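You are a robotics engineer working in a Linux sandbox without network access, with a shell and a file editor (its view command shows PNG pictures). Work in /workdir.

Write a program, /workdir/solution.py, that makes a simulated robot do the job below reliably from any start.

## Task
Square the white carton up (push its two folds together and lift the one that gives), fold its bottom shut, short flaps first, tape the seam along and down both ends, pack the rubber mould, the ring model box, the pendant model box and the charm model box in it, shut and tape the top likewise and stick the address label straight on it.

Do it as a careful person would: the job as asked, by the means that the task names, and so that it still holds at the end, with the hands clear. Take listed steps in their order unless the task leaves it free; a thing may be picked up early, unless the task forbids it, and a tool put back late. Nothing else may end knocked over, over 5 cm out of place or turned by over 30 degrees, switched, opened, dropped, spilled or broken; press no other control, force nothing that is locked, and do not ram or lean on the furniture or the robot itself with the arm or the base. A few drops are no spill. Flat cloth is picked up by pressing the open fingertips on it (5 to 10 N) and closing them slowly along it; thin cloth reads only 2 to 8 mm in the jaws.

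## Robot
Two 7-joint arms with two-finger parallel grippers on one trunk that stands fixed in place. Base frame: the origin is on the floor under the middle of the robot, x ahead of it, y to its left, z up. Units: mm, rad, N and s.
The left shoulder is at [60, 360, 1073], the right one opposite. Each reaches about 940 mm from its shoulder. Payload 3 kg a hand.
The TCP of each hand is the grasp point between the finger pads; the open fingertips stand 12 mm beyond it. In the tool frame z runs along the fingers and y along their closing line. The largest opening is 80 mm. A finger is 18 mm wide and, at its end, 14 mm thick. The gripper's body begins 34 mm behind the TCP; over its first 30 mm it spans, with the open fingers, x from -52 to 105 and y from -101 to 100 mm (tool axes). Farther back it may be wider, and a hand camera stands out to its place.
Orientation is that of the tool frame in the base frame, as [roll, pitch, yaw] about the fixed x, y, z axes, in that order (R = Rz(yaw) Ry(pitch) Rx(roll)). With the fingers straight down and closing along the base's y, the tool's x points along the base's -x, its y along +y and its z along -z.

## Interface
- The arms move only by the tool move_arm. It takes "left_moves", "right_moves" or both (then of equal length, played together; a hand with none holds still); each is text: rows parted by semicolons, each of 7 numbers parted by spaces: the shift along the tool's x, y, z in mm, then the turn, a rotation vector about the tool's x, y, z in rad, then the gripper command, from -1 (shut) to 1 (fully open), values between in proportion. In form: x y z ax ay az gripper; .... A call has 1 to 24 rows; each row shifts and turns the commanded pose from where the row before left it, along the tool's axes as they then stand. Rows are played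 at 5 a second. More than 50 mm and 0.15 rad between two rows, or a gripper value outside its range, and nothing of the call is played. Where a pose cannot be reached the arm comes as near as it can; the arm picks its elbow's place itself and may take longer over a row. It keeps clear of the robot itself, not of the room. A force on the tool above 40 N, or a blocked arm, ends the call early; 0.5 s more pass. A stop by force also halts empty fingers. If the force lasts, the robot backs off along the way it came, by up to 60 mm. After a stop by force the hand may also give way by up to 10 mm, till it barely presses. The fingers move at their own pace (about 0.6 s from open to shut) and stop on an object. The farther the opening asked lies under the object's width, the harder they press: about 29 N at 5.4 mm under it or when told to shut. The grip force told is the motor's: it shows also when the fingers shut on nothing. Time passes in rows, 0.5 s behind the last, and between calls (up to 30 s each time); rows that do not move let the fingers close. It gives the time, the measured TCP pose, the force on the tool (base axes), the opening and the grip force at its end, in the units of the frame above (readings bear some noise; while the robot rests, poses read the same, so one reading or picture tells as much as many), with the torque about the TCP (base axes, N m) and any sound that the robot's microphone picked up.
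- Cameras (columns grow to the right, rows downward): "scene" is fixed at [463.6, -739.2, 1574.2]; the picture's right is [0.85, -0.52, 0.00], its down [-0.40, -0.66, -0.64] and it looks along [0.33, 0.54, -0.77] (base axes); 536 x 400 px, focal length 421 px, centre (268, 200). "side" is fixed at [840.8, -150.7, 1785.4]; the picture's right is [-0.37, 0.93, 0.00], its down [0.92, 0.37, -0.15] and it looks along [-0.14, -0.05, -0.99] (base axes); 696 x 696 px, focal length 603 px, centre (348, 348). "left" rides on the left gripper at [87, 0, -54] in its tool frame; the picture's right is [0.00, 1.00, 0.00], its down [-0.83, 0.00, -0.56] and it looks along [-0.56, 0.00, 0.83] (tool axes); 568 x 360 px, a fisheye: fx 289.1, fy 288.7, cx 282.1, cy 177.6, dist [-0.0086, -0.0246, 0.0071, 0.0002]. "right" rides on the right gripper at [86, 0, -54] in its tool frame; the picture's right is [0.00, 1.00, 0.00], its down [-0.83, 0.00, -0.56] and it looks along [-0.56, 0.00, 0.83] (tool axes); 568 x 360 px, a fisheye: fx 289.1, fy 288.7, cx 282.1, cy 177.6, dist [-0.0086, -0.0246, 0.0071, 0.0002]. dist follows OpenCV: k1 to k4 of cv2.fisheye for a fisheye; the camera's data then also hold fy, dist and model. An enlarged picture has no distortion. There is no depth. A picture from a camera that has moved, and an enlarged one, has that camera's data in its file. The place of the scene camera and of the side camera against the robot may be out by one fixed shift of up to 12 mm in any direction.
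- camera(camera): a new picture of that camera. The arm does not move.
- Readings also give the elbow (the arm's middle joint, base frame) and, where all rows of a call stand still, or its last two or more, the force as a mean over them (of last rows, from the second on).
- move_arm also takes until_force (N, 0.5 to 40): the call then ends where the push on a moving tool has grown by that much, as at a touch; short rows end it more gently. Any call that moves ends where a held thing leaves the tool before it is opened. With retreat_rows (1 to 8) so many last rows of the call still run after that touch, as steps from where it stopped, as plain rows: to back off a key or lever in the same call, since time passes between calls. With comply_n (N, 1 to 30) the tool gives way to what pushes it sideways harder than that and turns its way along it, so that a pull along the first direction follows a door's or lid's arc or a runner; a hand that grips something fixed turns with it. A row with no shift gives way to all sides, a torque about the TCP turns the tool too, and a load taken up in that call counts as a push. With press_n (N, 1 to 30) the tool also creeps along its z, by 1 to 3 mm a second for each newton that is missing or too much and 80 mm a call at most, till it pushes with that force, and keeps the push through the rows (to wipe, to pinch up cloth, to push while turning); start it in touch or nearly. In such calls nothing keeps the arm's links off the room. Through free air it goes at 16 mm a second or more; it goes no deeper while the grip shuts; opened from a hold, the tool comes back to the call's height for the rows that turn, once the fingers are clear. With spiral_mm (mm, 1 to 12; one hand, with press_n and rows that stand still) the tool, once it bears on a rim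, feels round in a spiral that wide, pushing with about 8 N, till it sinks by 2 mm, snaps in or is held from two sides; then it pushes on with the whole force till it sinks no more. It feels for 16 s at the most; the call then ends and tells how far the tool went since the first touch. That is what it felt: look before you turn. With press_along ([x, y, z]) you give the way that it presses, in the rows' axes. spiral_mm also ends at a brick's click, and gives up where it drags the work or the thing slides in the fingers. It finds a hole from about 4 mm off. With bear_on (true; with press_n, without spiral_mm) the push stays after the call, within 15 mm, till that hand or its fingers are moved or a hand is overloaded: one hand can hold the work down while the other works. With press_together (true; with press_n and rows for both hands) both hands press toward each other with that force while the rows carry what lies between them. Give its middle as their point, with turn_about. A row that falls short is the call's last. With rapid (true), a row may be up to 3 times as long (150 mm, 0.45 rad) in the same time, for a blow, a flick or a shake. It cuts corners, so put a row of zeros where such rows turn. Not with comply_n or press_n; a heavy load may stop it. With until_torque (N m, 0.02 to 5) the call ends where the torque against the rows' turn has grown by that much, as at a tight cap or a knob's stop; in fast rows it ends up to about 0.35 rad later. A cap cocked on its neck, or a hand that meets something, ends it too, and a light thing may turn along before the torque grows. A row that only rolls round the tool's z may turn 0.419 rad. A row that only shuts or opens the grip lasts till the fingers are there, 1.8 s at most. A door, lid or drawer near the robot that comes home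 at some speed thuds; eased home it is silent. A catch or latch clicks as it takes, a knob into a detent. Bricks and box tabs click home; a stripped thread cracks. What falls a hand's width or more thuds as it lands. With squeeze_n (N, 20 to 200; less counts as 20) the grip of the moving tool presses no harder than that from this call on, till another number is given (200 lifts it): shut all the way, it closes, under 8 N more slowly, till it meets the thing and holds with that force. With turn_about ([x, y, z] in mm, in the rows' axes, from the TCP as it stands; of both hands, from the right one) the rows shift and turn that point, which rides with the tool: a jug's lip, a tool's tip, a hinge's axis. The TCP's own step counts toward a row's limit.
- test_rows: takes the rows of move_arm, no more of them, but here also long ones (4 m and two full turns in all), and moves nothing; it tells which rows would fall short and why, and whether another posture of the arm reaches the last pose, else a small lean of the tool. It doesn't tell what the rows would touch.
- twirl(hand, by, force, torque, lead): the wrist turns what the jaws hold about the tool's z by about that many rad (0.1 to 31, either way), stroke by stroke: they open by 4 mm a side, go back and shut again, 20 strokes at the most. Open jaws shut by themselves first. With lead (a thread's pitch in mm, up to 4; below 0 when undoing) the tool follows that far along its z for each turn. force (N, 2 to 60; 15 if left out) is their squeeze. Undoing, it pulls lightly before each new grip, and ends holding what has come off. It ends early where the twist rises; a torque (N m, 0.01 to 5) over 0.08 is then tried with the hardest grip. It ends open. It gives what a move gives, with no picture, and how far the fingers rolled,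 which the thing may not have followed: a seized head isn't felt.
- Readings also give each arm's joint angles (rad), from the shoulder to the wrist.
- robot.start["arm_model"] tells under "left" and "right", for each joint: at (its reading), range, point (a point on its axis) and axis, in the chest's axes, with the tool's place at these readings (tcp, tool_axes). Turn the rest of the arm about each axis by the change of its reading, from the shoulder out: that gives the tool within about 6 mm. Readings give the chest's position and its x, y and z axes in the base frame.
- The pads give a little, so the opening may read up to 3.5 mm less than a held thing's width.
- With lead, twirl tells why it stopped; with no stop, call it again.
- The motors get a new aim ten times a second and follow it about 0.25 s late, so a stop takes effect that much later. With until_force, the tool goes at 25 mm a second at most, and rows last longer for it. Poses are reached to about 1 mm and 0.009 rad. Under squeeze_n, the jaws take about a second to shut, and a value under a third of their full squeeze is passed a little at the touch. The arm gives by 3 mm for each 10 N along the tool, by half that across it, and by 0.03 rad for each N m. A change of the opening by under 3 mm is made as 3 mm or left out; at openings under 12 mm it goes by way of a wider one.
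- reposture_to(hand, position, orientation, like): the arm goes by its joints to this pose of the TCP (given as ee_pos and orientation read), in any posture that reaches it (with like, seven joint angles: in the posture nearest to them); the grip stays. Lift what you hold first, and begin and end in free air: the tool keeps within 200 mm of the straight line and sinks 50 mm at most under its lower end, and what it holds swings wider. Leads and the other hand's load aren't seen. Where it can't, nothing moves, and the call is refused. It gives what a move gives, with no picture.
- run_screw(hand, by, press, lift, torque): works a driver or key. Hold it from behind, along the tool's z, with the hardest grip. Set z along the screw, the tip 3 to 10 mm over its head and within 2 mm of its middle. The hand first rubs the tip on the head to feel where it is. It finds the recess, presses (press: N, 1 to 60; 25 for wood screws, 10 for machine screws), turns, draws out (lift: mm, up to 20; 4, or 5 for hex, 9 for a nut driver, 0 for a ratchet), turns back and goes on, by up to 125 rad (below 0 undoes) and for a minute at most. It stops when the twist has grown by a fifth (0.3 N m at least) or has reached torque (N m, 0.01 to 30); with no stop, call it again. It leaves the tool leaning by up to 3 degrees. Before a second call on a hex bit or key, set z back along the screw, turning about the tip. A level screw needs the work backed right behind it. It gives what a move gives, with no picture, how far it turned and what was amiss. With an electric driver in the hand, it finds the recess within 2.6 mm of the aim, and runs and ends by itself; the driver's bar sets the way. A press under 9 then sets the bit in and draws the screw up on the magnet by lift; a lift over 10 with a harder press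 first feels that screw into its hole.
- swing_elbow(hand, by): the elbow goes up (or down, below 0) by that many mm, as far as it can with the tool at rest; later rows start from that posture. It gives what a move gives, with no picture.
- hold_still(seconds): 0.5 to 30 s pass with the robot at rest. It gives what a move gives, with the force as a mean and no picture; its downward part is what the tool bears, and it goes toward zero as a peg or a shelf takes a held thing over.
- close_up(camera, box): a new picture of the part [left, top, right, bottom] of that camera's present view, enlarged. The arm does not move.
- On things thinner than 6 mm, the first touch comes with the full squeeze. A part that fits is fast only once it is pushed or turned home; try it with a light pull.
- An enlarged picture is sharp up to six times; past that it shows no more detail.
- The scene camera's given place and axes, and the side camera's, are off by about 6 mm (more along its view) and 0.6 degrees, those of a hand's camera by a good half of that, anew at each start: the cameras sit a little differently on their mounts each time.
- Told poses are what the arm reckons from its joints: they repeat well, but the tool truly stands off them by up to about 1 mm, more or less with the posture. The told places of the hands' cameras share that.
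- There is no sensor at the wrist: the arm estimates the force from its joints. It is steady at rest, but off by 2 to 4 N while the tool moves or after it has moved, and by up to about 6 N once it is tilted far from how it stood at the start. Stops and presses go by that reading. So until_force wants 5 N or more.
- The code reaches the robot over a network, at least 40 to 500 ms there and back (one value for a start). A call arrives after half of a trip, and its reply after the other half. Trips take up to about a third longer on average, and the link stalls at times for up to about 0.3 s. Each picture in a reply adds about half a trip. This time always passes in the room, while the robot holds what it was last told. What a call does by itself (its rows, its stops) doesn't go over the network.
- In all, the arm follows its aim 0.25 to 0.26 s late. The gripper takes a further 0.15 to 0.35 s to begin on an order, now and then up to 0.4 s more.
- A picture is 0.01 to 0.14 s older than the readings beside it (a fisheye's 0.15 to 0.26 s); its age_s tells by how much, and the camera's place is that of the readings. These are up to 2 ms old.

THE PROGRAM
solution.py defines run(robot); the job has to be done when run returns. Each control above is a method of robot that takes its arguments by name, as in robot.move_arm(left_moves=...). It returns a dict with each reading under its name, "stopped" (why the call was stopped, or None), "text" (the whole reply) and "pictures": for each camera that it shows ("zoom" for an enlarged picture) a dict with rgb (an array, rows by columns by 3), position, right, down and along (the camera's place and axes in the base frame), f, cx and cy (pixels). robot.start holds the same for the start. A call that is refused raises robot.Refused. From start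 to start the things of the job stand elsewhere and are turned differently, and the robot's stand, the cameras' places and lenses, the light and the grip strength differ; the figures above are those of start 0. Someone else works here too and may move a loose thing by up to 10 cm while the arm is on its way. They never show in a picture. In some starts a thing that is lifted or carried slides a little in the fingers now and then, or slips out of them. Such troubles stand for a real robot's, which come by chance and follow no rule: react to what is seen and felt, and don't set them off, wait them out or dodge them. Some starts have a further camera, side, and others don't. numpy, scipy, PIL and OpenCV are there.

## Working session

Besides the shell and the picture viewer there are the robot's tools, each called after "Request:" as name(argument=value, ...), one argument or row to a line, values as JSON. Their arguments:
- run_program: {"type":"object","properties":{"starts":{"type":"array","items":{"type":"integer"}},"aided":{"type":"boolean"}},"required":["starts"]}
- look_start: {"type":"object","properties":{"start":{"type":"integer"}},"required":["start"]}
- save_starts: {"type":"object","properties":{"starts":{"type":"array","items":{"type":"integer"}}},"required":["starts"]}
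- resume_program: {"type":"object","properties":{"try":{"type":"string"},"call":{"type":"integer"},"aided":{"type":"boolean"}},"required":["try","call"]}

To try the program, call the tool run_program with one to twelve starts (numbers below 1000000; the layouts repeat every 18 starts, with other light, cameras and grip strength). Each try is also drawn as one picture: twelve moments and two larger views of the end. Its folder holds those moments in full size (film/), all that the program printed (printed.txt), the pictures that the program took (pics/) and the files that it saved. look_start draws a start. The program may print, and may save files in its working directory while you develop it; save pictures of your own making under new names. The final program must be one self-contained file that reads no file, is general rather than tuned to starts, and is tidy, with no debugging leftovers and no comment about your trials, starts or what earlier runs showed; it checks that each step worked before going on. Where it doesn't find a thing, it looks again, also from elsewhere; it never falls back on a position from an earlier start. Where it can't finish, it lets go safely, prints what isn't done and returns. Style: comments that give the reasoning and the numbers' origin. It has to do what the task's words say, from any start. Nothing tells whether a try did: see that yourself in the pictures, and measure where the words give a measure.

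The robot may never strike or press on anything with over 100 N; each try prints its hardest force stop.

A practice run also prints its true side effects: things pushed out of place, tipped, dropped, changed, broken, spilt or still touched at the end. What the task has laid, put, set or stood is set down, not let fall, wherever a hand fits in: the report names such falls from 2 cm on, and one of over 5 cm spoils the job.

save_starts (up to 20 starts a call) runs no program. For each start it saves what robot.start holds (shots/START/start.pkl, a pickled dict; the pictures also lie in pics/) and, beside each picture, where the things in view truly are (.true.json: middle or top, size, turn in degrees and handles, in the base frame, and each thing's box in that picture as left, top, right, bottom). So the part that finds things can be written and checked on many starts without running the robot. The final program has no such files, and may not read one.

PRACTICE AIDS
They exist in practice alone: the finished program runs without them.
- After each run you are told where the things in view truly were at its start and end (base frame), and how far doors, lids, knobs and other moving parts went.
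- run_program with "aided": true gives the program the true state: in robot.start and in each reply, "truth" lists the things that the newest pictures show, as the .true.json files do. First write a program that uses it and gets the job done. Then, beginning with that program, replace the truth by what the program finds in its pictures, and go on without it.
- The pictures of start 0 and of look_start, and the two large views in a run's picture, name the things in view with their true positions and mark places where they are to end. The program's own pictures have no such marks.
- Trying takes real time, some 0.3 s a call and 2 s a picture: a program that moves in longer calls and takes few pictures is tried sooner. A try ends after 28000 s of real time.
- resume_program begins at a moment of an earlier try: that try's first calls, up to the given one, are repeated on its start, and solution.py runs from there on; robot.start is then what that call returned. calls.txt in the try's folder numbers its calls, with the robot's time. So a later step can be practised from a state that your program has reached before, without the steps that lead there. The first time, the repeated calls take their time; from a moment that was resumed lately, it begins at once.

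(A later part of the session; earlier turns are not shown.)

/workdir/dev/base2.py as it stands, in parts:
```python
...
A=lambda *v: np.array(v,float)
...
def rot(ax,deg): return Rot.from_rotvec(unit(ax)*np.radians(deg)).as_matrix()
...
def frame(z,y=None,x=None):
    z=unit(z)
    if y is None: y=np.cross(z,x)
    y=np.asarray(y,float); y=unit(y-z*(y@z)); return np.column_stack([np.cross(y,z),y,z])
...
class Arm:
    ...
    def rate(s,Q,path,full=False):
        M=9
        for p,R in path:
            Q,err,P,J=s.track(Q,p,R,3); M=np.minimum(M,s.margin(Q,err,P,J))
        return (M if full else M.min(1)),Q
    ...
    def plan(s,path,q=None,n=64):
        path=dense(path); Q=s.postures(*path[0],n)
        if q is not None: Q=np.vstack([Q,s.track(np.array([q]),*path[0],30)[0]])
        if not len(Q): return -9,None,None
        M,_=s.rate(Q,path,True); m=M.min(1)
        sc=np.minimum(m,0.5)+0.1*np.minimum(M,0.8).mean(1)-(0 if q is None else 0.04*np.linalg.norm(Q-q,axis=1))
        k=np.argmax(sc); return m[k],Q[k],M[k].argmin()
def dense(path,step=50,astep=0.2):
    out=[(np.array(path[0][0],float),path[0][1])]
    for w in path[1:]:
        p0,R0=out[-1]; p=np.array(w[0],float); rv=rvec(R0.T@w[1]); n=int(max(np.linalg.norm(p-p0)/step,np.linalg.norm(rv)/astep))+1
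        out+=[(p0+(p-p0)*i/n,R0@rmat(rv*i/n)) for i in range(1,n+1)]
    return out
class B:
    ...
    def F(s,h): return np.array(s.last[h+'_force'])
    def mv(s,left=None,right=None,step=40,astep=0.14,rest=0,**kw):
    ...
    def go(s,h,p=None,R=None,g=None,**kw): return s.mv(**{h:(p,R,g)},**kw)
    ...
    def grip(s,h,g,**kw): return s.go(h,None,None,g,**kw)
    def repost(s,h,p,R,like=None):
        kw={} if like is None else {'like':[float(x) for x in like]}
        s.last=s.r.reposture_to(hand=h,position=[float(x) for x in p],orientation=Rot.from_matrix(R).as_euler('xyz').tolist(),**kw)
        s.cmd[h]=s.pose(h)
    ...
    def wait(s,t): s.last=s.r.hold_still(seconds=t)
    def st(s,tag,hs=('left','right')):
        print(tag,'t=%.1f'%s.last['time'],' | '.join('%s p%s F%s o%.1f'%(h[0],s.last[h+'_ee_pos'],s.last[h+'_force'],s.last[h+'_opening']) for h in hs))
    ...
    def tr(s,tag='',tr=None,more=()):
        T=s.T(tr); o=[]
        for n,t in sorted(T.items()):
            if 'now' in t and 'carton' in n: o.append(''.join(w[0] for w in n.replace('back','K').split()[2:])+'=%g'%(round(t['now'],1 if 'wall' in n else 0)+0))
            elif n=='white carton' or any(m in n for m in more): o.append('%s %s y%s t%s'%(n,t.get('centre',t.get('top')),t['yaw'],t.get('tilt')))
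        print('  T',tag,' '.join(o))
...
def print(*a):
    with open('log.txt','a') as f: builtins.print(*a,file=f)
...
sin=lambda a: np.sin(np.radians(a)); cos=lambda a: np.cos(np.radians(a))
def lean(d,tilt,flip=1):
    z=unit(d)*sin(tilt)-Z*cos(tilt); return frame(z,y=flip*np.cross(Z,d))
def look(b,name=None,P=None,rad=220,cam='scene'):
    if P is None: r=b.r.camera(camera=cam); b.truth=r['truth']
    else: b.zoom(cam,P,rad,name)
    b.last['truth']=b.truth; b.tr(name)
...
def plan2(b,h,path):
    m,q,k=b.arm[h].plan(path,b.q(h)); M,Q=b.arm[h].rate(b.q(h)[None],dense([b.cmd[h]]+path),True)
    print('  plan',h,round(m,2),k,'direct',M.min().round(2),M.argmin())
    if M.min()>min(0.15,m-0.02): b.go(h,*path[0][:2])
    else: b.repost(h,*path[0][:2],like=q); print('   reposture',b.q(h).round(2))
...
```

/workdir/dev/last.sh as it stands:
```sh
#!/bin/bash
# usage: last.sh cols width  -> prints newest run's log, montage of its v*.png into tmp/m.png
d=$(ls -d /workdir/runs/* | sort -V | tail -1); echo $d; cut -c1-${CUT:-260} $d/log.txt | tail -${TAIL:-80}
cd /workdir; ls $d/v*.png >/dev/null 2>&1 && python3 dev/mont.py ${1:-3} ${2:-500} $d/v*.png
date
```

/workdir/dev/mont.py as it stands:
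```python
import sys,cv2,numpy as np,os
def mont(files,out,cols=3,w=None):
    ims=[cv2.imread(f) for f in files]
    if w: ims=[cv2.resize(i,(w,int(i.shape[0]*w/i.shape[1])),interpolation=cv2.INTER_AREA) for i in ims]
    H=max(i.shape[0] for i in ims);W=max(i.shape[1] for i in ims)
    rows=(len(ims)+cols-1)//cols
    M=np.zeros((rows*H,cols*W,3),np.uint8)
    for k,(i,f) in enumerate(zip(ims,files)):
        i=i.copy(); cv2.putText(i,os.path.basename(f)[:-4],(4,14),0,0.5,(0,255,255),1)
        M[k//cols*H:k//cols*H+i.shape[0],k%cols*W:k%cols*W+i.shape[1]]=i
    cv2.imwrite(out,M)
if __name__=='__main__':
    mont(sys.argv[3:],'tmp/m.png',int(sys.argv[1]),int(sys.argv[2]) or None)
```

View /workdir/tmp/m.png

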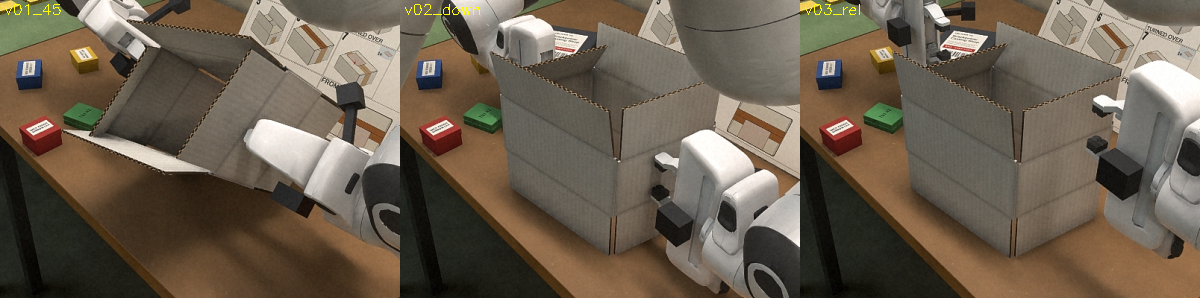

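```bash
cd /workdir
cat >> dev/base2.py <<'E'
def sframe(b,up=-1):
    T=b.T(); c=A(*T['white carton']['centre']); a=T['white carton']['yaw']; u=rot(Z,a)@X; w=np.cross(Z,u)*-up
    th=[t['now'] for n,t in T.items() if n.endswith(('left wall','right wall'))]; th=th[0] if th else 90
    s=u*cos(th)+w*sin(th); m=c+76.75*s
    return m,u,np.cross(Z,u),th
def tip(P,R): return P-R@[0,0,6],R
E
cat > dev/e1.py <<'E'
def run(robot):
    b=B(robot); look(b); m,u,w,th=sframe(b); print(m,u,th)
    u=rot(Z,(th-90)/2)@u; H=m+44.5*Z
    D={'left':u,'right':-u}
    def hand(d,a,off=12):
        r=np.interp(a,[30,90],[50,30]); return tip(H-106.7*d+r*(Z*cos(a)+d*sin(a))+off*(Z*sin(a)-d*cos(a)),lean(d,62,-1))
    for h,d in D.items():
        p,R=hand(d,0,50); plan2(b,h,[(p+100*Z,R),(p,R)]+[hand(d,k) for k in range(0,91,15)])
    b.mv(**{h:(*hand(d,0,50),0) for h,d in D.items()})
    for a0,a1 in((0,45),(45,70),(70,90),(90,100),(100,110),(110,120),(120,130)):
        b.mv(**{h:[hand(d,k) for k in range(a0,a1+1,5)] for h,d in D.items()},step=8); b.st(a1); b.tr()
        if min(b.F(h)[2] for h in D)>12: break
    look(b,'fold',H)
    b.mv(**{h:[hand(d,k) for k in range(a1,20,-10)] for h,d in D.items()}); b.tr('rel')
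    b.mv(**{h:[hand(d,k) for k in range(20,a1+1,10)] for h,d in D.items()}); b.tr('again')
    b.mv(**{h:[hand(d,k) for k in range(a1,20,-10)] for h,d in D.items()}); b.tr('rel')
    b.mv(**{h:[hand(d,k) for k in range(20,a1+1,10)] for h,d in D.items()}); b.wait(30); b.tr('30s')
    b.mv(**{h:[hand(d,k) for k in range(a1,20,-10)] for h,d in D.items()}); b.tr('rel'); b.wait(10)
    look(b,'rel',H)
E
cat dev/base2.py dev/e1.py > solution.py; wc -l runs/024_start13/calls.txt; tail -2 runs/024_start13/calls.txt
```

```text
44 runs/024_start13/calls.txt
43 67.6 s move_arm
44 67.8 s close_up
```

Request:
resume_program(
  try="024_start13",
  call=43,
  aided=true,
)

```text
start 13: the program ran to its end; ended at 130 s after 16 calls; force stops 0; side effects: none; picture: runs/025_start13/film.png
truly, at the start (base frame, mm): white carton middle [541.0, -111.0, 742.0], turned -96.0 degrees; rubber mould middle [510.0, 80.0, 750.0], turned 19.0 degrees; white carton inside top [500.0, -107.0, 818.0], turned -96.0 degrees; ring model box middle [417.0, 76.0, 758.0], turned 2.0 degrees; pendant model box middle [506.0, 281.0, 755.0], turned 59.0 degrees; charm model box middle [623.0, 258.0, 755.0], turned -105.0 degrees; address label middle [719.0, 113.0, 815.0], turned -61.0 degrees; white carton left wall middle [544.0, -81.0, 748.0], turned to 2.0 degrees (shut 90.0, open 0.0); white carton back wall middle [526.0, -261.0, 751.0], turned to 178.0 degrees (shut 90.0, open 0.0); white carton front top flap middle [627.0, -120.0, 742.0], turned to 0.0 degrees (shut 90.0, open 0.0); white carton left top flap middle [626.0, -90.0, 748.0], turned to 0.0 degrees (shut 90.0, open 0.0); white carton back top flap middle [612.0, -269.0, 751.0], turned to 0.0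 degrees (shut 90.0, open 0.0); white carton front bottom flap middle [456.0, -103.0, 742.0], turned to 0.0 degrees (shut 90.0, open 0.0); white carton left bottom flap middle [462.0, -73.0, 748.0], turned to 0.0 degrees (shut 90.0, open 0.0); white carton back bottom flap middle [440.0, -252.0, 751.0], turned to 0.0 degrees (shut 90.0, open 0.0); white carton right wall middle [523.0, -291.0, 744.0], turned to 2.0 degrees (shut 90.0, open 0.0)
truly, at the end (base frame, mm): white carton middle [462.0, -191.0, 864.0], turned -81.0 degrees; rubber mould middle [510.0, 80.0, 750.0], turned 19.0 degrees; white carton inside top [537.0, -178.0, 906.0], turned -81.0 degrees; ring model box middle [417.0, 76.0, 758.0], turned 2.0 degrees; pendant model box middle [506.0, 281.0, 755.0], turned 59.0 degrees; charm model box middle [623.0, 258.0, 755.0], turned -105.0 degrees; address label middle [719.0, 113.0, 815.0], turned -61.0 degrees; white carton left bottom flap middle [519.0, -116.0, 939.0], turned to 36.6 degrees (shut 90.0, open 0.0); white carton right bottom flap middle [556.0, -292.0, 944.0], turned to 19.0 degrees (shut 90.0, open 0.0); white carton left wall middle [521.0, -93.0, 864.0], turned to 74.3 degrees (shut 90.0, open 0.0); white carton right wall middle [555.0, -304.0, 864.0], turned to 74.3 degrees (shut 90.0, open 0.0); white carton front bottom flap middle [456.0, -191.0, 950.0], turned to -9.0 degrees (shut 90.0, open 0.0); white carton back bottom flap middle [617.0, -206.0, 950.0], turned to -4.5 degrees (shut 90.0, open 0.0); white carton back wall middle [614.0, -206.0, 864.0], turned to 105.7 degrees (shut 90.0, open 0.0); white carton left top flap middle [522.0, -92.0, 782.0], turned to -1.0 degrees (shut 90.0, open 0.0); white carton right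 top flap middle [555.0, -304.0, 782.0], turned to -0.0 degrees (shut 90.0, open 0.0)
truly, parts that move: white carton left wall turns from 90 (shut) to 0 (open) degrees: 2 at the start, 2 to 83.7 on the way, 74.3 at the end; white carton back wall turns from 90 (shut) to 0 (open) degrees: 178 at the start, 96.3 to 178 on the way, 105.7 at the end; white carton front top flap turns from 90 (shut) to 0 (open) degrees: 0 at the start, 0 to 0.5 on the way, 0.5 at the end; white carton left top flap turns from 90 (shut) to 0 (open) degrees: 0 at the start, -1 to 0 on the way, -1 at the end; white carton back top flap turns from 90 (shut) to 0 (open) degrees: 0 at the start, 0 to 0.3 on the way, 0.1 at the end; white carton front bottom flap turns from 90 (shut) to 0 (open) degrees: 0 at the start, -20 to 0 on the way, -9 at the end; white carton left bottom flap turns from 90 (shut) to 0 (open) degrees: 0 at the start, 0 to 63.1 on the way, 36.6 at the end; white carton back bottom flap turns from 90 (shut) to 0 (open) degrees: 0 at the start, -6 to 0 on the way, -4.5 at the end
```

```bash
cd /workdir; CUT=160 dev/last.sh 3 400
```

```text
/workdir/runs/025_start13
  T None white carton [452.0, -196.0, 864.0] y-84.0 t90 Kbf=-4 Kw=104.9 fbf=-8 lbf=35 ltf=-1 lw=75.1 rbf=0 rtf=0 rw=75.1
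[ 527.8259197  -207.87402215  864.        ] [ 0.10452846 -0.9945219   0.        ] 75.1
  plan left 0.59 9 direct 0.0 6
   reposture [-0.17  0.15  0.74  2.15  1.4   0.79  1.06]
  plan right 0.84 9 direct 0.04 6
   reposture [-0.07 -0.02 -0.31  2.27  0.97  1.52  0.82]
45 t=77.4 l p[530.6, -117.0, 953.9] F[3.2, 7.9, 12.8] o0.0 | r p[525.9, -298.4, 952.6] F[-1.0, -5.0, 0.5] o0.0
  T  white carton [453.0, -186.0, 864.0] y-84.0 t90 Kbf=-4 Kw=102.1 fbf=-11 lbf=50 ltf=-1 lw=77.9 rbf=20 rtf=0 rw=77.9
70 t=79.2 l p[532.3, -122.5, 946.3] F[-0.6, 11.5, 28.8] o0.0 | r p[527.5, -294.0, 943.9] F[-2.0, -8.2, 20.0] o0.0
  T  white carton [455.0, -186.0, 864.0] y-84.0 t90 Kbf=-4 Kw=102 fbf=-18 lbf=61 ltf=-1 lw=78 rbf=31 rtf=0 rw=78
  T fold white carton [455.0, -186.0, 864.0] y-84.0 t90 Kbf=-4 Kw=102 fbf=-18 lbf=61 ltf=-1 lw=78 rbf=31 rtf=0 rw=78
  T rel white carton [455.0, -187.0, 864.0] y-83.0 t90 Kbf=-4 Kw=101 fbf=-6 lbf=41 ltf=-1 lw=79 rbf=13 rtf=0 rw=79
  T again white carton [458.0, -189.0, 864.0] y-83.0 t90 Kbf=-5 Kw=101.8 fbf=-17 lbf=60 ltf=-1 lw=78.2 rbf=32 rtf=0 rw=78.2
  T rel white carton [457.0, -188.0, 864.0] y-83.0 t90 Kbf=-4 Kw=101.2 fbf=-7 lbf=40 ltf=-1 lw=78.8 rbf=14 rtf=0 rw=78.8
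  T 30s white carton [460.0, -190.0, 864.0] y-83.0 t90 Kbf=-6 Kw=101.9 fbf=-20 lbf=63 ltf=-1 lw=78.1 rbf=36 rtf=0 rw=78.1
  T rel white carton [462.0, -191.0, 864.0] y-81.0 t90 Kbf=-4 Kw=105.7 fbf=-9 lbf=37 ltf=-1 lw=74.3 rbf=19 rtf=0 rw=74.3
  T rel white carton [462.0, -191.0, 864.0] y-81.0 t90 Kbf=-4 Kw=105.7 fbf=-9 lbf=37 ltf=-1 lw=74.3 rbf=19 rtf=0 rw=74.3
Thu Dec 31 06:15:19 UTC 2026
```

View /workdir/tmp/m.png

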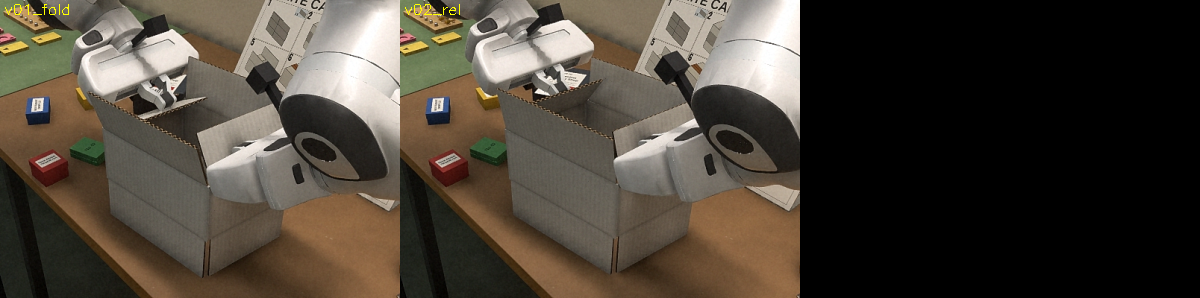

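```bash
cd /workdir; cat >> dev/base2.py <<'E'
def edgeon(d,tilt,cam,back):
    z=d*sin(tilt)-Z*cos(tilt); return frame(z*cos(back)+cam*sin(back),x=cam)
E
cat > dev/e1.py <<'E'
def run(robot):
    b=B(robot); look(b); m,u,w,th=sframe(b); print(m,u,th)
    u=rot(Z,(th-90)/3)@u; w=np.cross(Z,u); H=m+44.5*Z
    D={'left':u,'right':-u}
    def hand(d,a,off=12):
        r=np.interp(a,[30,90,120],[50,36,30]); return tip(H-106.7*d+12*w+r*(Z*cos(a)+d*sin(a))+off*(Z*sin(a)-d*cos(a)),edgeon(d,np.interp(a,[20,90],[75,55]),w,20))
    for h,d in D.items():
        p,R=hand(d,0,50); plan2(b,h,[(p+50*Z,R),(p,R)]+[hand(d,k) for k in range(0,91,15)])
    b.mv(**{h:(*hand(d,0,50),0) for h,d in D.items()})
    for a0,a1 in((0,45),(45,70),(70,80),(80,90),(90,100),(100,110),(110,120),(120,130)):
        b.mv(**{h:[hand(d,k) for k in range(a0,a1+1,5)] for h,d in D.items()},step=8); b.st(a1); b.tr()
        if min(b.F(h)[2] for h in D)>14: break
    look(b,'fold',H)
    b.mv(**{h:[hand(d,k) for k in range(a1,20,-10)] for h,d in D.items()}); b.tr('rel')
    b.mv(**{h:[hand(d,k) for k in range(20,a1+1,10)] for h,d in D.items()}); b.wait(30); b.tr('30s')
    b.mv(**{h:[hand(d,k) for k in range(a1,20,-10)] for h,d in D.items()}); b.tr('rel')
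    look(b,'rel',H)
E
cat dev/base2.py dev/e1.py > solution.py
```

```text
(no output)
```

Request:
resume_program(
  try="024_start13",
  call=43,
  aided=true,
)

```text
start 13: the program ran to its end; ended at 127 s after 19 calls; force stops 11, the hardest at 54 N; side effects: pc carton left bottom is still touched; pc carton left is still touched; pc carton front bottom is still touched; picture: runs/026_start13/film.png
truly, at the start (base frame, mm): white carton middle [541.0, -111.0, 742.0], turned -96.0 degrees; rubber mould middle [510.0, 80.0, 750.0], turned 19.0 degrees; white carton inside top [500.0, -107.0, 818.0], turned -96.0 degrees; ring model box middle [417.0, 76.0, 758.0], turned 2.0 degrees; pendant model box middle [506.0, 281.0, 755.0], turned 59.0 degrees; charm model box middle [623.0, 258.0, 755.0], turned -105.0 degrees; address label middle [719.0, 113.0, 815.0], turned -61.0 degrees; white carton left wall middle [544.0, -81.0, 748.0], turned to 2.0 degrees (shut 90.0, open 0.0); white carton back wall middle [526.0, -261.0, 751.0], turned to 178.0 degrees (shut 90.0, open 0.0); white carton front top flap middle [627.0, -120.0, 742.0], turned to 0.0 degrees (shut 90.0, open 0.0); white carton left top flap middle [626.0, -90.0, 748.0], turned to 0.0 degrees (shut 90.0, open 0.0); white carton back top flap middle [612.0, -269.0, 751.0], turned to 0.0 degrees (shut 90.0, open 0.0); white carton front bottom flap middle [456.0, -103.0, 742.0], turned to 0.0 degrees (shut 90.0, open 0.0); white carton left bottom flap middle [462.0, -73.0, 748.0], turned to 0.0 degrees (shut 90.0, open 0.0); white carton back bottom flap middle [440.0, -252.0, 751.0], turned to 0.0 degrees (shut 90.0, open 0.0); white carton right wall middle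 [523.0, -291.0, 744.0], turned to 2.0 degrees (shut 90.0, open 0.0)
truly, at the end (base frame, mm): white carton middle [538.0, -151.0, 863.0], turned -68.0 degrees; rubber mould middle [510.0, 80.0, 750.0], turned 19.0 degrees; white carton inside top [608.0, -123.0, 907.0], turned -68.0 degrees; ring model box middle [417.0, 76.0, 758.0], turned 2.0 degrees; pendant model box middle [506.0, 281.0, 755.0], turned 59.0 degrees; charm model box middle [623.0, 258.0, 755.0], turned -105.0 degrees; address label middle [719.0, 113.0, 815.0], turned -61.0 degrees; white carton front bottom flap middle [532.0, -154.0, 949.0], turned to -5.6 degrees (shut 90.0, open 0.0); white carton left bottom flap middle [579.0, -62.0, 933.0], turned to 51.6 degrees (shut 90.0, open 0.0); white carton right bottom flap middle [649.0, -231.0, 948.0], turned to 0.0 degrees (shut 90.0, open 0.0); white carton left wall middle [573.0, -32.0, 865.0], turned to 83.1 degrees (shut 90.0, open 0.0); white carton right wall middle [652.0, -231.0, 866.0], turned to 83.1 degrees (shut 90.0, open 0.0); white carton back bottom flap middle [686.0, -111.0, 954.0], turned to -4.2 degrees (shut 90.0, open 0.0); white carton back wall middle [686.0, -111.0, 868.0], turned to 96.9 degrees (shut 90.0, open 0.0); white carton front top flap middle [547.0, -148.0, 777.0], turned to 9.7 degrees (shut 90.0, open 0.0); white carton left top flap middle [575.0, -31.0, 783.0], turned to -0.6 degrees (shut 90.0, open 0.0)
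truly, parts that move: white carton left wall turns from 90 (shut) to 0 (open) degrees: 2 at the start, 2 to 85.9 on the way, 83.1 at the end; white carton back wall turns from 90 (shut) to 0 (open) degrees: 178 at the start, 94.1 to 178 on the way, 96.9 at the end; white carton front top flap turns from 90 (shut) to 0 (open) degrees: 0 at the start, 0 to 18.2 on the way, 9.7 at the end; white carton left top flap turns from 90 (shut) to 0 (open) degrees: 0 at the start, -1 to 0 on the way, -0.6 at the end; white carton back top flap turns from 90 (shut) to 0 (open) degrees: 0 at the start, 0 to 0 on the way, 0 at the end; white carton front bottom flap turns from 90 (shut) to 0 (open) degrees: 0 at the start, -7.6 to 0 on the way, -5.6 at the end; white carton left bottom flap turns from 90 (shut) to 0 (open) degrees: 0 at the start, 0 to 65.6 on the way, 51.6 at the end; white carton back bottom flap turns from 90 (shut) to 0 (open) degrees: 0 at the start, -4.3 to 0 on the way, -4.2 at the end
```

```bash
cd /workdir; CUT=160 dev/last.sh 3 400
```

```text
/workdir/runs/026_start13
  T None white carton [452.0, -196.0, 864.0] y-84.0 t90 Kbf=-4 Kw=104.9 fbf=-8 lbf=35 ltf=-1 lw=75.1 rbf=0 rtf=0 rw=75.1
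[ 527.8259197  -207.87402215  864.        ] [ 0.10452846 -0.9945219   0.        ] 75.1
  plan left 0.32 4 direct 0.0 6
   reposture [-0.53  0.43  1.19  2.22  2.25  0.51  1.74]
  plan right 0.31 6 direct -0.06 6
   reposture [-1.91  1.38  1.51  2.54 -0.1   0.6  -3.21]
   STOP stopped in row 2 (left hand): the force on the tool passed its limit at 45 N (the readings
45 t=82.8 l p[534.4, -117.6, 962.4] F[-0.2, 11.6, 30.0] o0.0 | r p[539.6, -295.1, 952.5] F[-1.0, -0.9, -1.0] o0.0
  T  white carton [536.0, -167.0, 860.0] y-72.0 t88 Kbf=-4 Kw=96.9 fbf=-6 ftf=18 lbf=55 ltf=-1 lw=83.1 rbf=0 rw=83.1
   STOP stopped in row 6 (left hand): the force on the tool passed its limit at 40 N (the readings
70 t=84.6 l p[536.5, -126.4, 960.1] F[0.1, 3.1, 17.7] o0.0 | r p[539.8, -286.6, 942.1] F[-0.4, 0.7, -2.0] o0.0
  T  white carton [538.0, -168.0, 862.0] y-72.0 t85 Kbf=-4 Kw=94.4 fbf=-3 ftf=9 lbf=62 lw=85.6 rbf=0 rtf=1 rw=85.6
   STOP stopped in row 3 (left hand): the force on the tool passed its limit at 44 N (the readings
80 t=85.9 l p[535.7, -126.7, 959.0] F[1.6, 2.7, 14.0] o0.0 | r p[538.9, -287.6, 939.1] F[-0.4, 0.0, -1.3] o0.0
  T  white carton [537.0, -166.0, 862.0] y-72.0 t85 Kbf=-4 Kw=94.6 fbf=-4 ftf=9 lbf=63 lw=85.4 rbf=0 rtf=1 rw=85.4
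   STOP stopped in row 4 (left hand): the force on the tool passed its limit at 48 N (the readings
90 t=87.2 l p[533.9, -127.7, 955.8] F[0.4, 4.9, 13.4] o0.0 | r p[539.0, -285.6, 934.9] F[-0.3, -0.9, -0.6] o0.0
  T  white carton [535.0, -164.0, 862.0] y-72.0 t85 Kbf=-4 Kw=94.3 fbf=-4 ftf=9 lbf=65 lw=85.7 rbf=0 rtf=1 rw=85.7
   STOP stopped in row 4 (left hand): the force on the tool passed its limit at 46 N (the readings
100 t=88.5 l p[533.4, -127.9, 953.6] F[-0.2, 3.1, 14.4] o0.0 | r p[538.6, -285.2, 930.3] F[-1.5, 0.0, -1.0] o0.0
  T  white carton [533.0, -161.0, 862.0] y-72.0 t85 Kbf=-4 Kw=94.1 fbf=-3 ftf=10 lbf=66 lw=85.9 rbf=0 rtf=1 rw=85.9
   STOP stopped in row 4 (left hand): the force on the tool passed its limit at 54 N (the readings
110 t=89.8 l p[533.1, -127.4, 952.9] F[0.1, 3.6, 15.3] o0.0 | r p[539.1, -283.1, 926.1] F[-1.0, -0.3, -0.3] o0.0
  T  white carton [533.0, -157.0, 861.0] y-71.0 t85 Kbf=-4 Kw=94.6 fbf=-4 ftf=10 lbf=62 lw=85.4 rbf=0 rtf=1 rw=85.4
   STOP stopped in row 3 (left hand): the force on the tool passed its limit at 47 N (the readings
120 t=91.1 l p[533.5, -126.4, 952.6] F[0.3, 3.2, 12.8] o0.0 | r p[540.0, -284.9, 921.8] F[-0.9, -0.4, -1.1] o0.0
  T  white carton [533.0, -154.0, 862.0] y-71.0 t85 Kbf=-4 Kw=94.7 fbf=-4 ftf=10 lbf=62 lw=85.3 rbf=0 rtf=1 rw=85.3
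   STOP stopped in row 4 (left hand): the force on the tool passed its limit at 48 N (the readings
130 t=92.3 l p[533.2, -125.9, 951.0] F[0.1, 3.3, 10.1] o0.0 | r p[539.3, -285.7, 917.1] F[-1.0, -0.6, -0.5] o0.0
  T  white carton [533.0, -153.0, 862.0] y-70.0 t85 Kbf=-4 Kw=94.5 fbf=-4 ftf=9 lbf=63 lw=85.5 rbf=0 rtf=1 rw=85.5
  T fold white carton [534.0, -153.0, 862.0] y-70.0 t85 Kbf=-4 Kw=94.6 fbf=-4 ftf=9 lbf=63 lw=85.4 rbf=0 rtf=1 rw=85.4
   STOP stopped in row 2 (left hand): the force on the tool passed its limit at 49 N (the readings
  T rel white carton [535.0, -153.0, 862.0] y-70.0 t84 Kbf=-4 Kw=94.5 fbf=-4 ftf=9 lbf=63 lw=85.5 rbf=0 rtf=1 rw=85.5
   STOP stopped in row 4 (left hand): the force on the tool passed its limit at 44 N (the readings
  T 30s white carton [538.0, -151.0, 863.0] y-68.0 t88 Kbf=-4 Kw=97.5 fbf=-5 ftf=10 lbf=49 ltf=-1 lw=82.5 rbf=0 rw=82.5
   STOP stopped in row 2 (left hand): the force on the tool passed its limit at 49 N (the readings
  T rel white carton [540.0, -149.0, 864.0] y-68.0 t88 Kbf=-4 Kw=96.9 fbf=-6 ftf=8 lbf=53 ltf=-1 lw=83.1 rbf=0 rw=83.1
  T rel white carton [538.0, -152.0, 863.0] y-68.0 t88 Kbf=-4 Kw=96.9 fbf=-6 ftf=10 lbf=52 ltf=-1 lw=83.1 rbf=0 rw=83.1
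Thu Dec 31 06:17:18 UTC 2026
```

View /workdir/tmp/m.png

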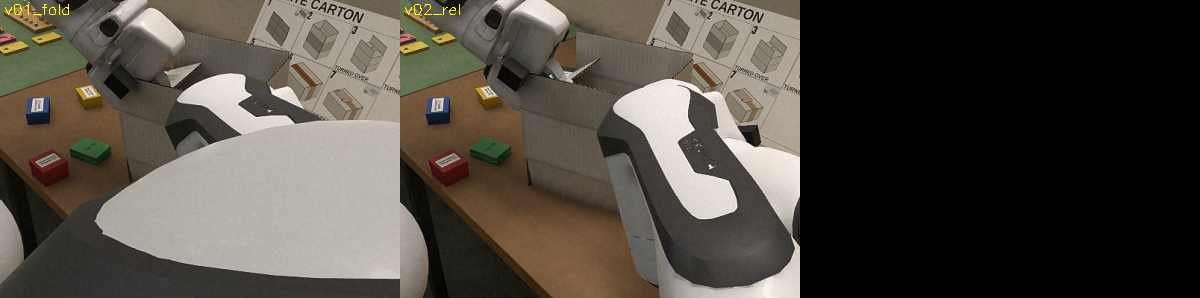

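```bash
cd /workdir; cat >> dev/base2.py <<'E'
def plan2(b,h,path,top=1100):
    p,R=b.cmd[h]; up=lambda p,z: A(p[0],p[1],max(z,p[2]))
    p1,R1=path[0][:2]
    via=[(up(p,top),R),(up(p1,top),R1)]
    m,q,k=b.arm[h].plan([(up(p1,1200),R1)]+path,b.q(h)); M,Q=b.arm[h].rate(b.q(h)[None],dense([b.cmd[h]]+via+path)[3:],True)
    print('  plan',h,round(m,2),k,'direct',M.min().round(2),M.argmin())
    if M.min()>min(0.12,m-0.02): b.mv(**{h:via})
    else: b.go(h,up(p,1200)); b.repost(h,up(p1,1200),R1,like=q); print('   reposture',b.q(h).round(2))
    b.go(h,p1,R1)
E
cat > dev/e1.py <<'E'
def run(robot):
    b=B(robot); look(b); m,u,w,th=sframe(b); print(m,u,th)
    H=m+44.5*Z
    R=lean(u,72,-1); p=m-(107+14)*u
    b.repost('left',A(550,30,1200),R); b.repost('right',A(520,-420,1200),lean(-u,72,-1))
    plan2(b,'left',[(p-60*u,R),(p,R)]); b.go('left',p,R,70,step=10)
    R=lean(-w,25,-1); d=-u
    def hand(a,r=55,off=16): return tip(H-106.7*d-15*w+r*(Z*cos(a)+d*sin(a))+np.interp(a,[50,90],[16,10])*(Z*sin(a)-d*cos(a))-(off-16)*d,R)
    plan2(b,'right',[hand(0,55,40)]+[hand(k) for k in range(0,91,15)]); b.grip('right',0); look(b,'pre',H)
    for a0,a1 in((0,45),(45,70),(70,80),(80,90),(90,100),(100,110),(110,120),(120,130)):
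        b.mv(right=[hand(k) for k in range(a0,a1+1,5)],step=8); b.st(a1); b.tr()
        if b.F('right')[2]>14 or b.last['stopped']: break
    look(b,'fold',H)
    b.mv(right=[hand(k) for k in range(a1,20,-10)]); b.tr('rel')
    b.mv(right=[hand(k) for k in range(20,a1+1,10)]); b.wait(30); b.tr('30s')
    b.mv(right=[hand(k) for k in range(a1,20,-10)]); b.tr('rel')
    look(b,'rel',H)
E
cat dev/base2.py dev/e1.py > solution.py
```

```text
(no output)
```

Request:
resume_program(
  try="024_start13",
  call=43,
  aided=true,
)

```text
start 13: the program ran to its end; ended at 135 s after 24 calls; force stops 0; side effects: none; picture: runs/027_start13/film.png
truly, at the start (base frame, mm): white carton middle [541.0, -111.0, 742.0], turned -96.0 degrees; rubber mould middle [510.0, 80.0, 750.0], turned 19.0 degrees; white carton inside top [500.0, -107.0, 818.0], turned -96.0 degrees; ring model box middle [417.0, 76.0, 758.0], turned 2.0 degrees; pendant model box middle [506.0, 281.0, 755.0], turned 59.0 degrees; charm model box middle [623.0, 258.0, 755.0], turned -105.0 degrees; address label middle [719.0, 113.0, 815.0], turned -61.0 degrees; white carton left wall middle [544.0, -81.0, 748.0], turned to 2.0 degrees (shut 90.0, open 0.0); white carton back wall middle [526.0, -261.0, 751.0], turned to 178.0 degrees (shut 90.0, open 0.0); white carton front top flap middle [627.0, -120.0, 742.0], turned to 0.0 degrees (shut 90.0, open 0.0); white carton left top flap middle [626.0, -90.0, 748.0], turned to 0.0 degrees (shut 90.0, open 0.0); white carton back top flap middle [612.0, -269.0, 751.0], turned to 0.0 degrees (shut 90.0, open 0.0); white carton front bottom flap middle [456.0, -103.0, 742.0], turned to 0.0 degrees (shut 90.0, open 0.0);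 white carton left bottom flap middle [462.0, -73.0, 748.0], turned to 0.0 degrees (shut 90.0, open 0.0); white carton back bottom flap middle [440.0, -252.0, 751.0], turned to 0.0 degrees (shut 90.0, open 0.0); white carton right wall middle [523.0, -291.0, 744.0], turned to 2.0 degrees (shut 90.0, open 0.0)
truly, at the end (base frame, mm): white carton middle [449.0, -218.0, 864.0], turned -90.0 degrees; rubber mould middle [510.0, 80.0, 750.0], turned 19.0 degrees; white carton inside top [526.0, -218.0, 906.0], turned -90.0 degrees; ring model box middle [417.0, 76.0, 758.0], turned 2.0 degrees; pendant model box middle [506.0, 281.0, 755.0], turned 59.0 degrees; charm model box middle [623.0, 258.0, 755.0], turned -105.0 degrees; address label middle [719.0, 113.0, 815.0], turned -61.0 degrees; white carton left wall middle [526.0, -115.0, 864.0], turned to 87.3 degrees (shut 90.0, open 0.0); white carton right bottom flap middle [528.0, -290.0, 911.0], turned to 85.4 degrees (shut 90.0, open 0.0); white carton left top flap middle [526.0, -114.0, 782.0], turned to -0.9 degrees (shut 90.0, open 0.0); white carton left bottom flap middle [525.0, -133.0, 942.0], turned to 29.0 degrees (shut 90.0, open 0.0); white carton right wall middle [526.0, -328.0, 864.0], turned to 87.3 degrees (shut 90.0, open 0.0); white carton back bottom flap middle [606.0, -225.0, 950.0], turned to -4.5 degrees (shut 90.0, open 0.0); white carton front bottom flap middle [448.0, -218.0, 950.0], turned to -1.5 degrees (shut 90.0, open 0.0); white carton back wall middle [603.0, -225.0, 864.0], turned to 92.7 degrees (shut 90.0, open 0.0); white carton front top flap middle [450.0, -218.0, 778.0], turned to 0.2 degrees (shut 90.0, open 0.0)
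truly, parts that move: white carton left wall turns from 90 (shut) to 0 (open) degrees: 2 at the start, 2 to 87.4 on the way, 87.3 at the end; white carton back wall turns from 90 (shut) to 0 (open) degrees: 178 at the start, 92.6 to 178 on the way, 92.7 at the end; white carton front top flap turns from 90 (shut) to 0 (open) degrees: 0 at the start, -0.7 to 7.2 on the way, 0.2 at the end; white carton left top flap turns from 90 (shut) to 0 (open) degrees: 0 at the start, -1 to 0 on the way, -0.9 at the end; white carton back top flap turns from 90 (shut) to 0 (open) degrees: 0 at the start, 0 to 0.1 on the way, 0.1 at the end; white carton front bottom flap turns from 90 (shut) to 0 (open) degrees: 0 at the start, -7.6 to 0 on the way, -1.5 at the end; white carton left bottom flap turns from 90 (shut) to 0 (open) degrees: 0 at the start, 0 to 34.6 on the way, 29 at the end; white carton back bottom flap turns from 90 (shut) to 0 (open) degrees: 0 at the start, -7.3 to 0 on the way, -4.5 at the end
```

```bash
cd /workdir; CUT=160 dev/last.sh 3 400
```

```text
/workdir/runs/027_start13
  T None white carton [452.0, -196.0, 864.0] y-84.0 t90 Kbf=-4 Kw=104.9 fbf=-8 lbf=35 ltf=-1 lw=75.1 rbf=0 rtf=0 rw=75.1
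[ 527.8259197  -207.87402215  864.        ] [ 0.10452846 -0.9945219   0.        ] 75.1
  plan left 0.51 9 direct 0.36 9
  plan right 0.8 9 direct 0.79 9
  T pre white carton [463.0, -269.0, 892.0] y-87.0 t88 Kbf=-5 Kw=96.3 fbf=-2 ftf=-1 lbf=31 ltf=-1 lw=83.7 rbf=54 rw=83.7
45 t=87.8 l p[514.8, -89.5, 863.9] F[2.8, 1.7, 3.2] o70.0 | r p[523.9, -286.4, 965.9] F[1.2, 1.9, 6.4] o0.0
  T  white carton [455.0, -227.0, 869.0] y-88.0 t89 Kbf=-6 Kw=96.1 fbf=-2 ftf=7 lbf=29 ltf=-1 lw=83.9 rbf=58 rw=83.9
70 t=89.6 l p[514.7, -89.6, 863.9] F[2.6, 1.9, 3.0] o70.0 | r p[521.0, -268.4, 945.9] F[-0.3, -1.2, 5.4] o0.0
  T  white carton [454.0, -225.0, 864.0] y-88.0 t90 Kbf=-5 Kw=93.9 fbf=-2 ftf=1 lbf=29 ltf=-1 lw=86.1 rbf=73 rw=86.1
80 t=90.9 l p[514.8, -89.5, 863.9] F[2.7, 1.9, 3.1] o70.0 | r p[520.4, -262.9, 935.8] F[-1.3, -0.9, 4.6] o0.0
  T  white carton [455.0, -223.0, 864.0] y-89.0 t90 Kbf=-5 Kw=93 fbf=-1 lbf=29 ltf=-1 lw=87 rbf=82 rtf=0 rw=87
90 t=92.1 l p[514.7, -89.6, 863.9] F[3.2, 2.0, 2.9] o70.0 | r p[520.8, -260.5, 924.8] F[-1.2, -1.6, 4.9] o0.0
  T  white carton [456.0, -221.0, 864.0] y-89.0 t90 Kbf=-5 Kw=92.6 fbf=-1 lbf=29 ltf=-1 lw=87.4 rbf=90 rtf=0 rw=87.4
100 t=93.4 l p[514.7, -89.6, 863.9] F[3.0, 2.0, 2.3] o70.0 | r p[520.5, -259.3, 915.2] F[-1.6, -0.7, 5.5] o0.0
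  T  white carton [455.0, -220.0, 864.0] y-89.0 t90 Kbf=-5 Kw=92.6 fbf=-1 lbf=29 ltf=-1 lw=87.4 rbf=99 rtf=0 rw=87.4
110 t=94.6 l p[514.8, -89.5, 863.9] F[3.1, 1.8, 2.5] o70.0 | r p[519.9, -260.8, 905.1] F[-0.2, 0.0, 4.7] o0.0
  T  white carton [455.0, -218.0, 864.0] y-89.0 t90 Kbf=-5 Kw=92.7 fbf=-1 lbf=29 ltf=-1 lw=87.3 rbf=110 rtf=0 rw=87.3
120 t=95.9 l p[514.6, -89.4, 864.0] F[2.6, 2.0, 3.0] o70.0 | r p[521.1, -261.3, 900.7] F[-1.5, 2.4, 16.8] o0.0
  T  white carton [456.0, -218.0, 864.0] y-89.0 t90 Kbf=-4 Kw=92.8 fbf=0 lbf=29 ltf=-1 lw=87.2 rbf=115 rtf=0 rw=87.2
  T fold white carton [456.0, -218.0, 864.0] y-89.0 t90 Kbf=-4 Kw=92.8 fbf=0 lbf=29 ltf=-1 lw=87.2 rbf=115 rtf=0 rw=87.2
  T rel white carton [452.0, -221.0, 864.0] y-89.0 t90 Kbf=-4 Kw=92.7 fbf=0 ftf=0 lbf=29 ltf=-1 lw=87.3 rbf=85 rw=87.3
  T 30s white carton [452.0, -217.0, 864.0] y-90.0 t90 Kbf=-5 Kw=92.9 fbf=-1 lbf=29 ltf=-1 lw=87.1 rbf=119 rtf=0 rw=87.1
  T rel white carton [449.0, -218.0, 864.0] y-90.0 t90 Kbf=-4 Kw=92.7 fbf=-2 ftf=0 lbf=29 ltf=-1 lw=87.3 rbf=85 rw=87.3
  T rel white carton [449.0, -218.0, 864.0] y-90.0 t90 Kbf=-4 Kw=92.7 fbf=-2 ftf=0 lbf=29 ltf=-1 lw=87.3 rbf=85 rw=87.3
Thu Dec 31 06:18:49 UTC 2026
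```

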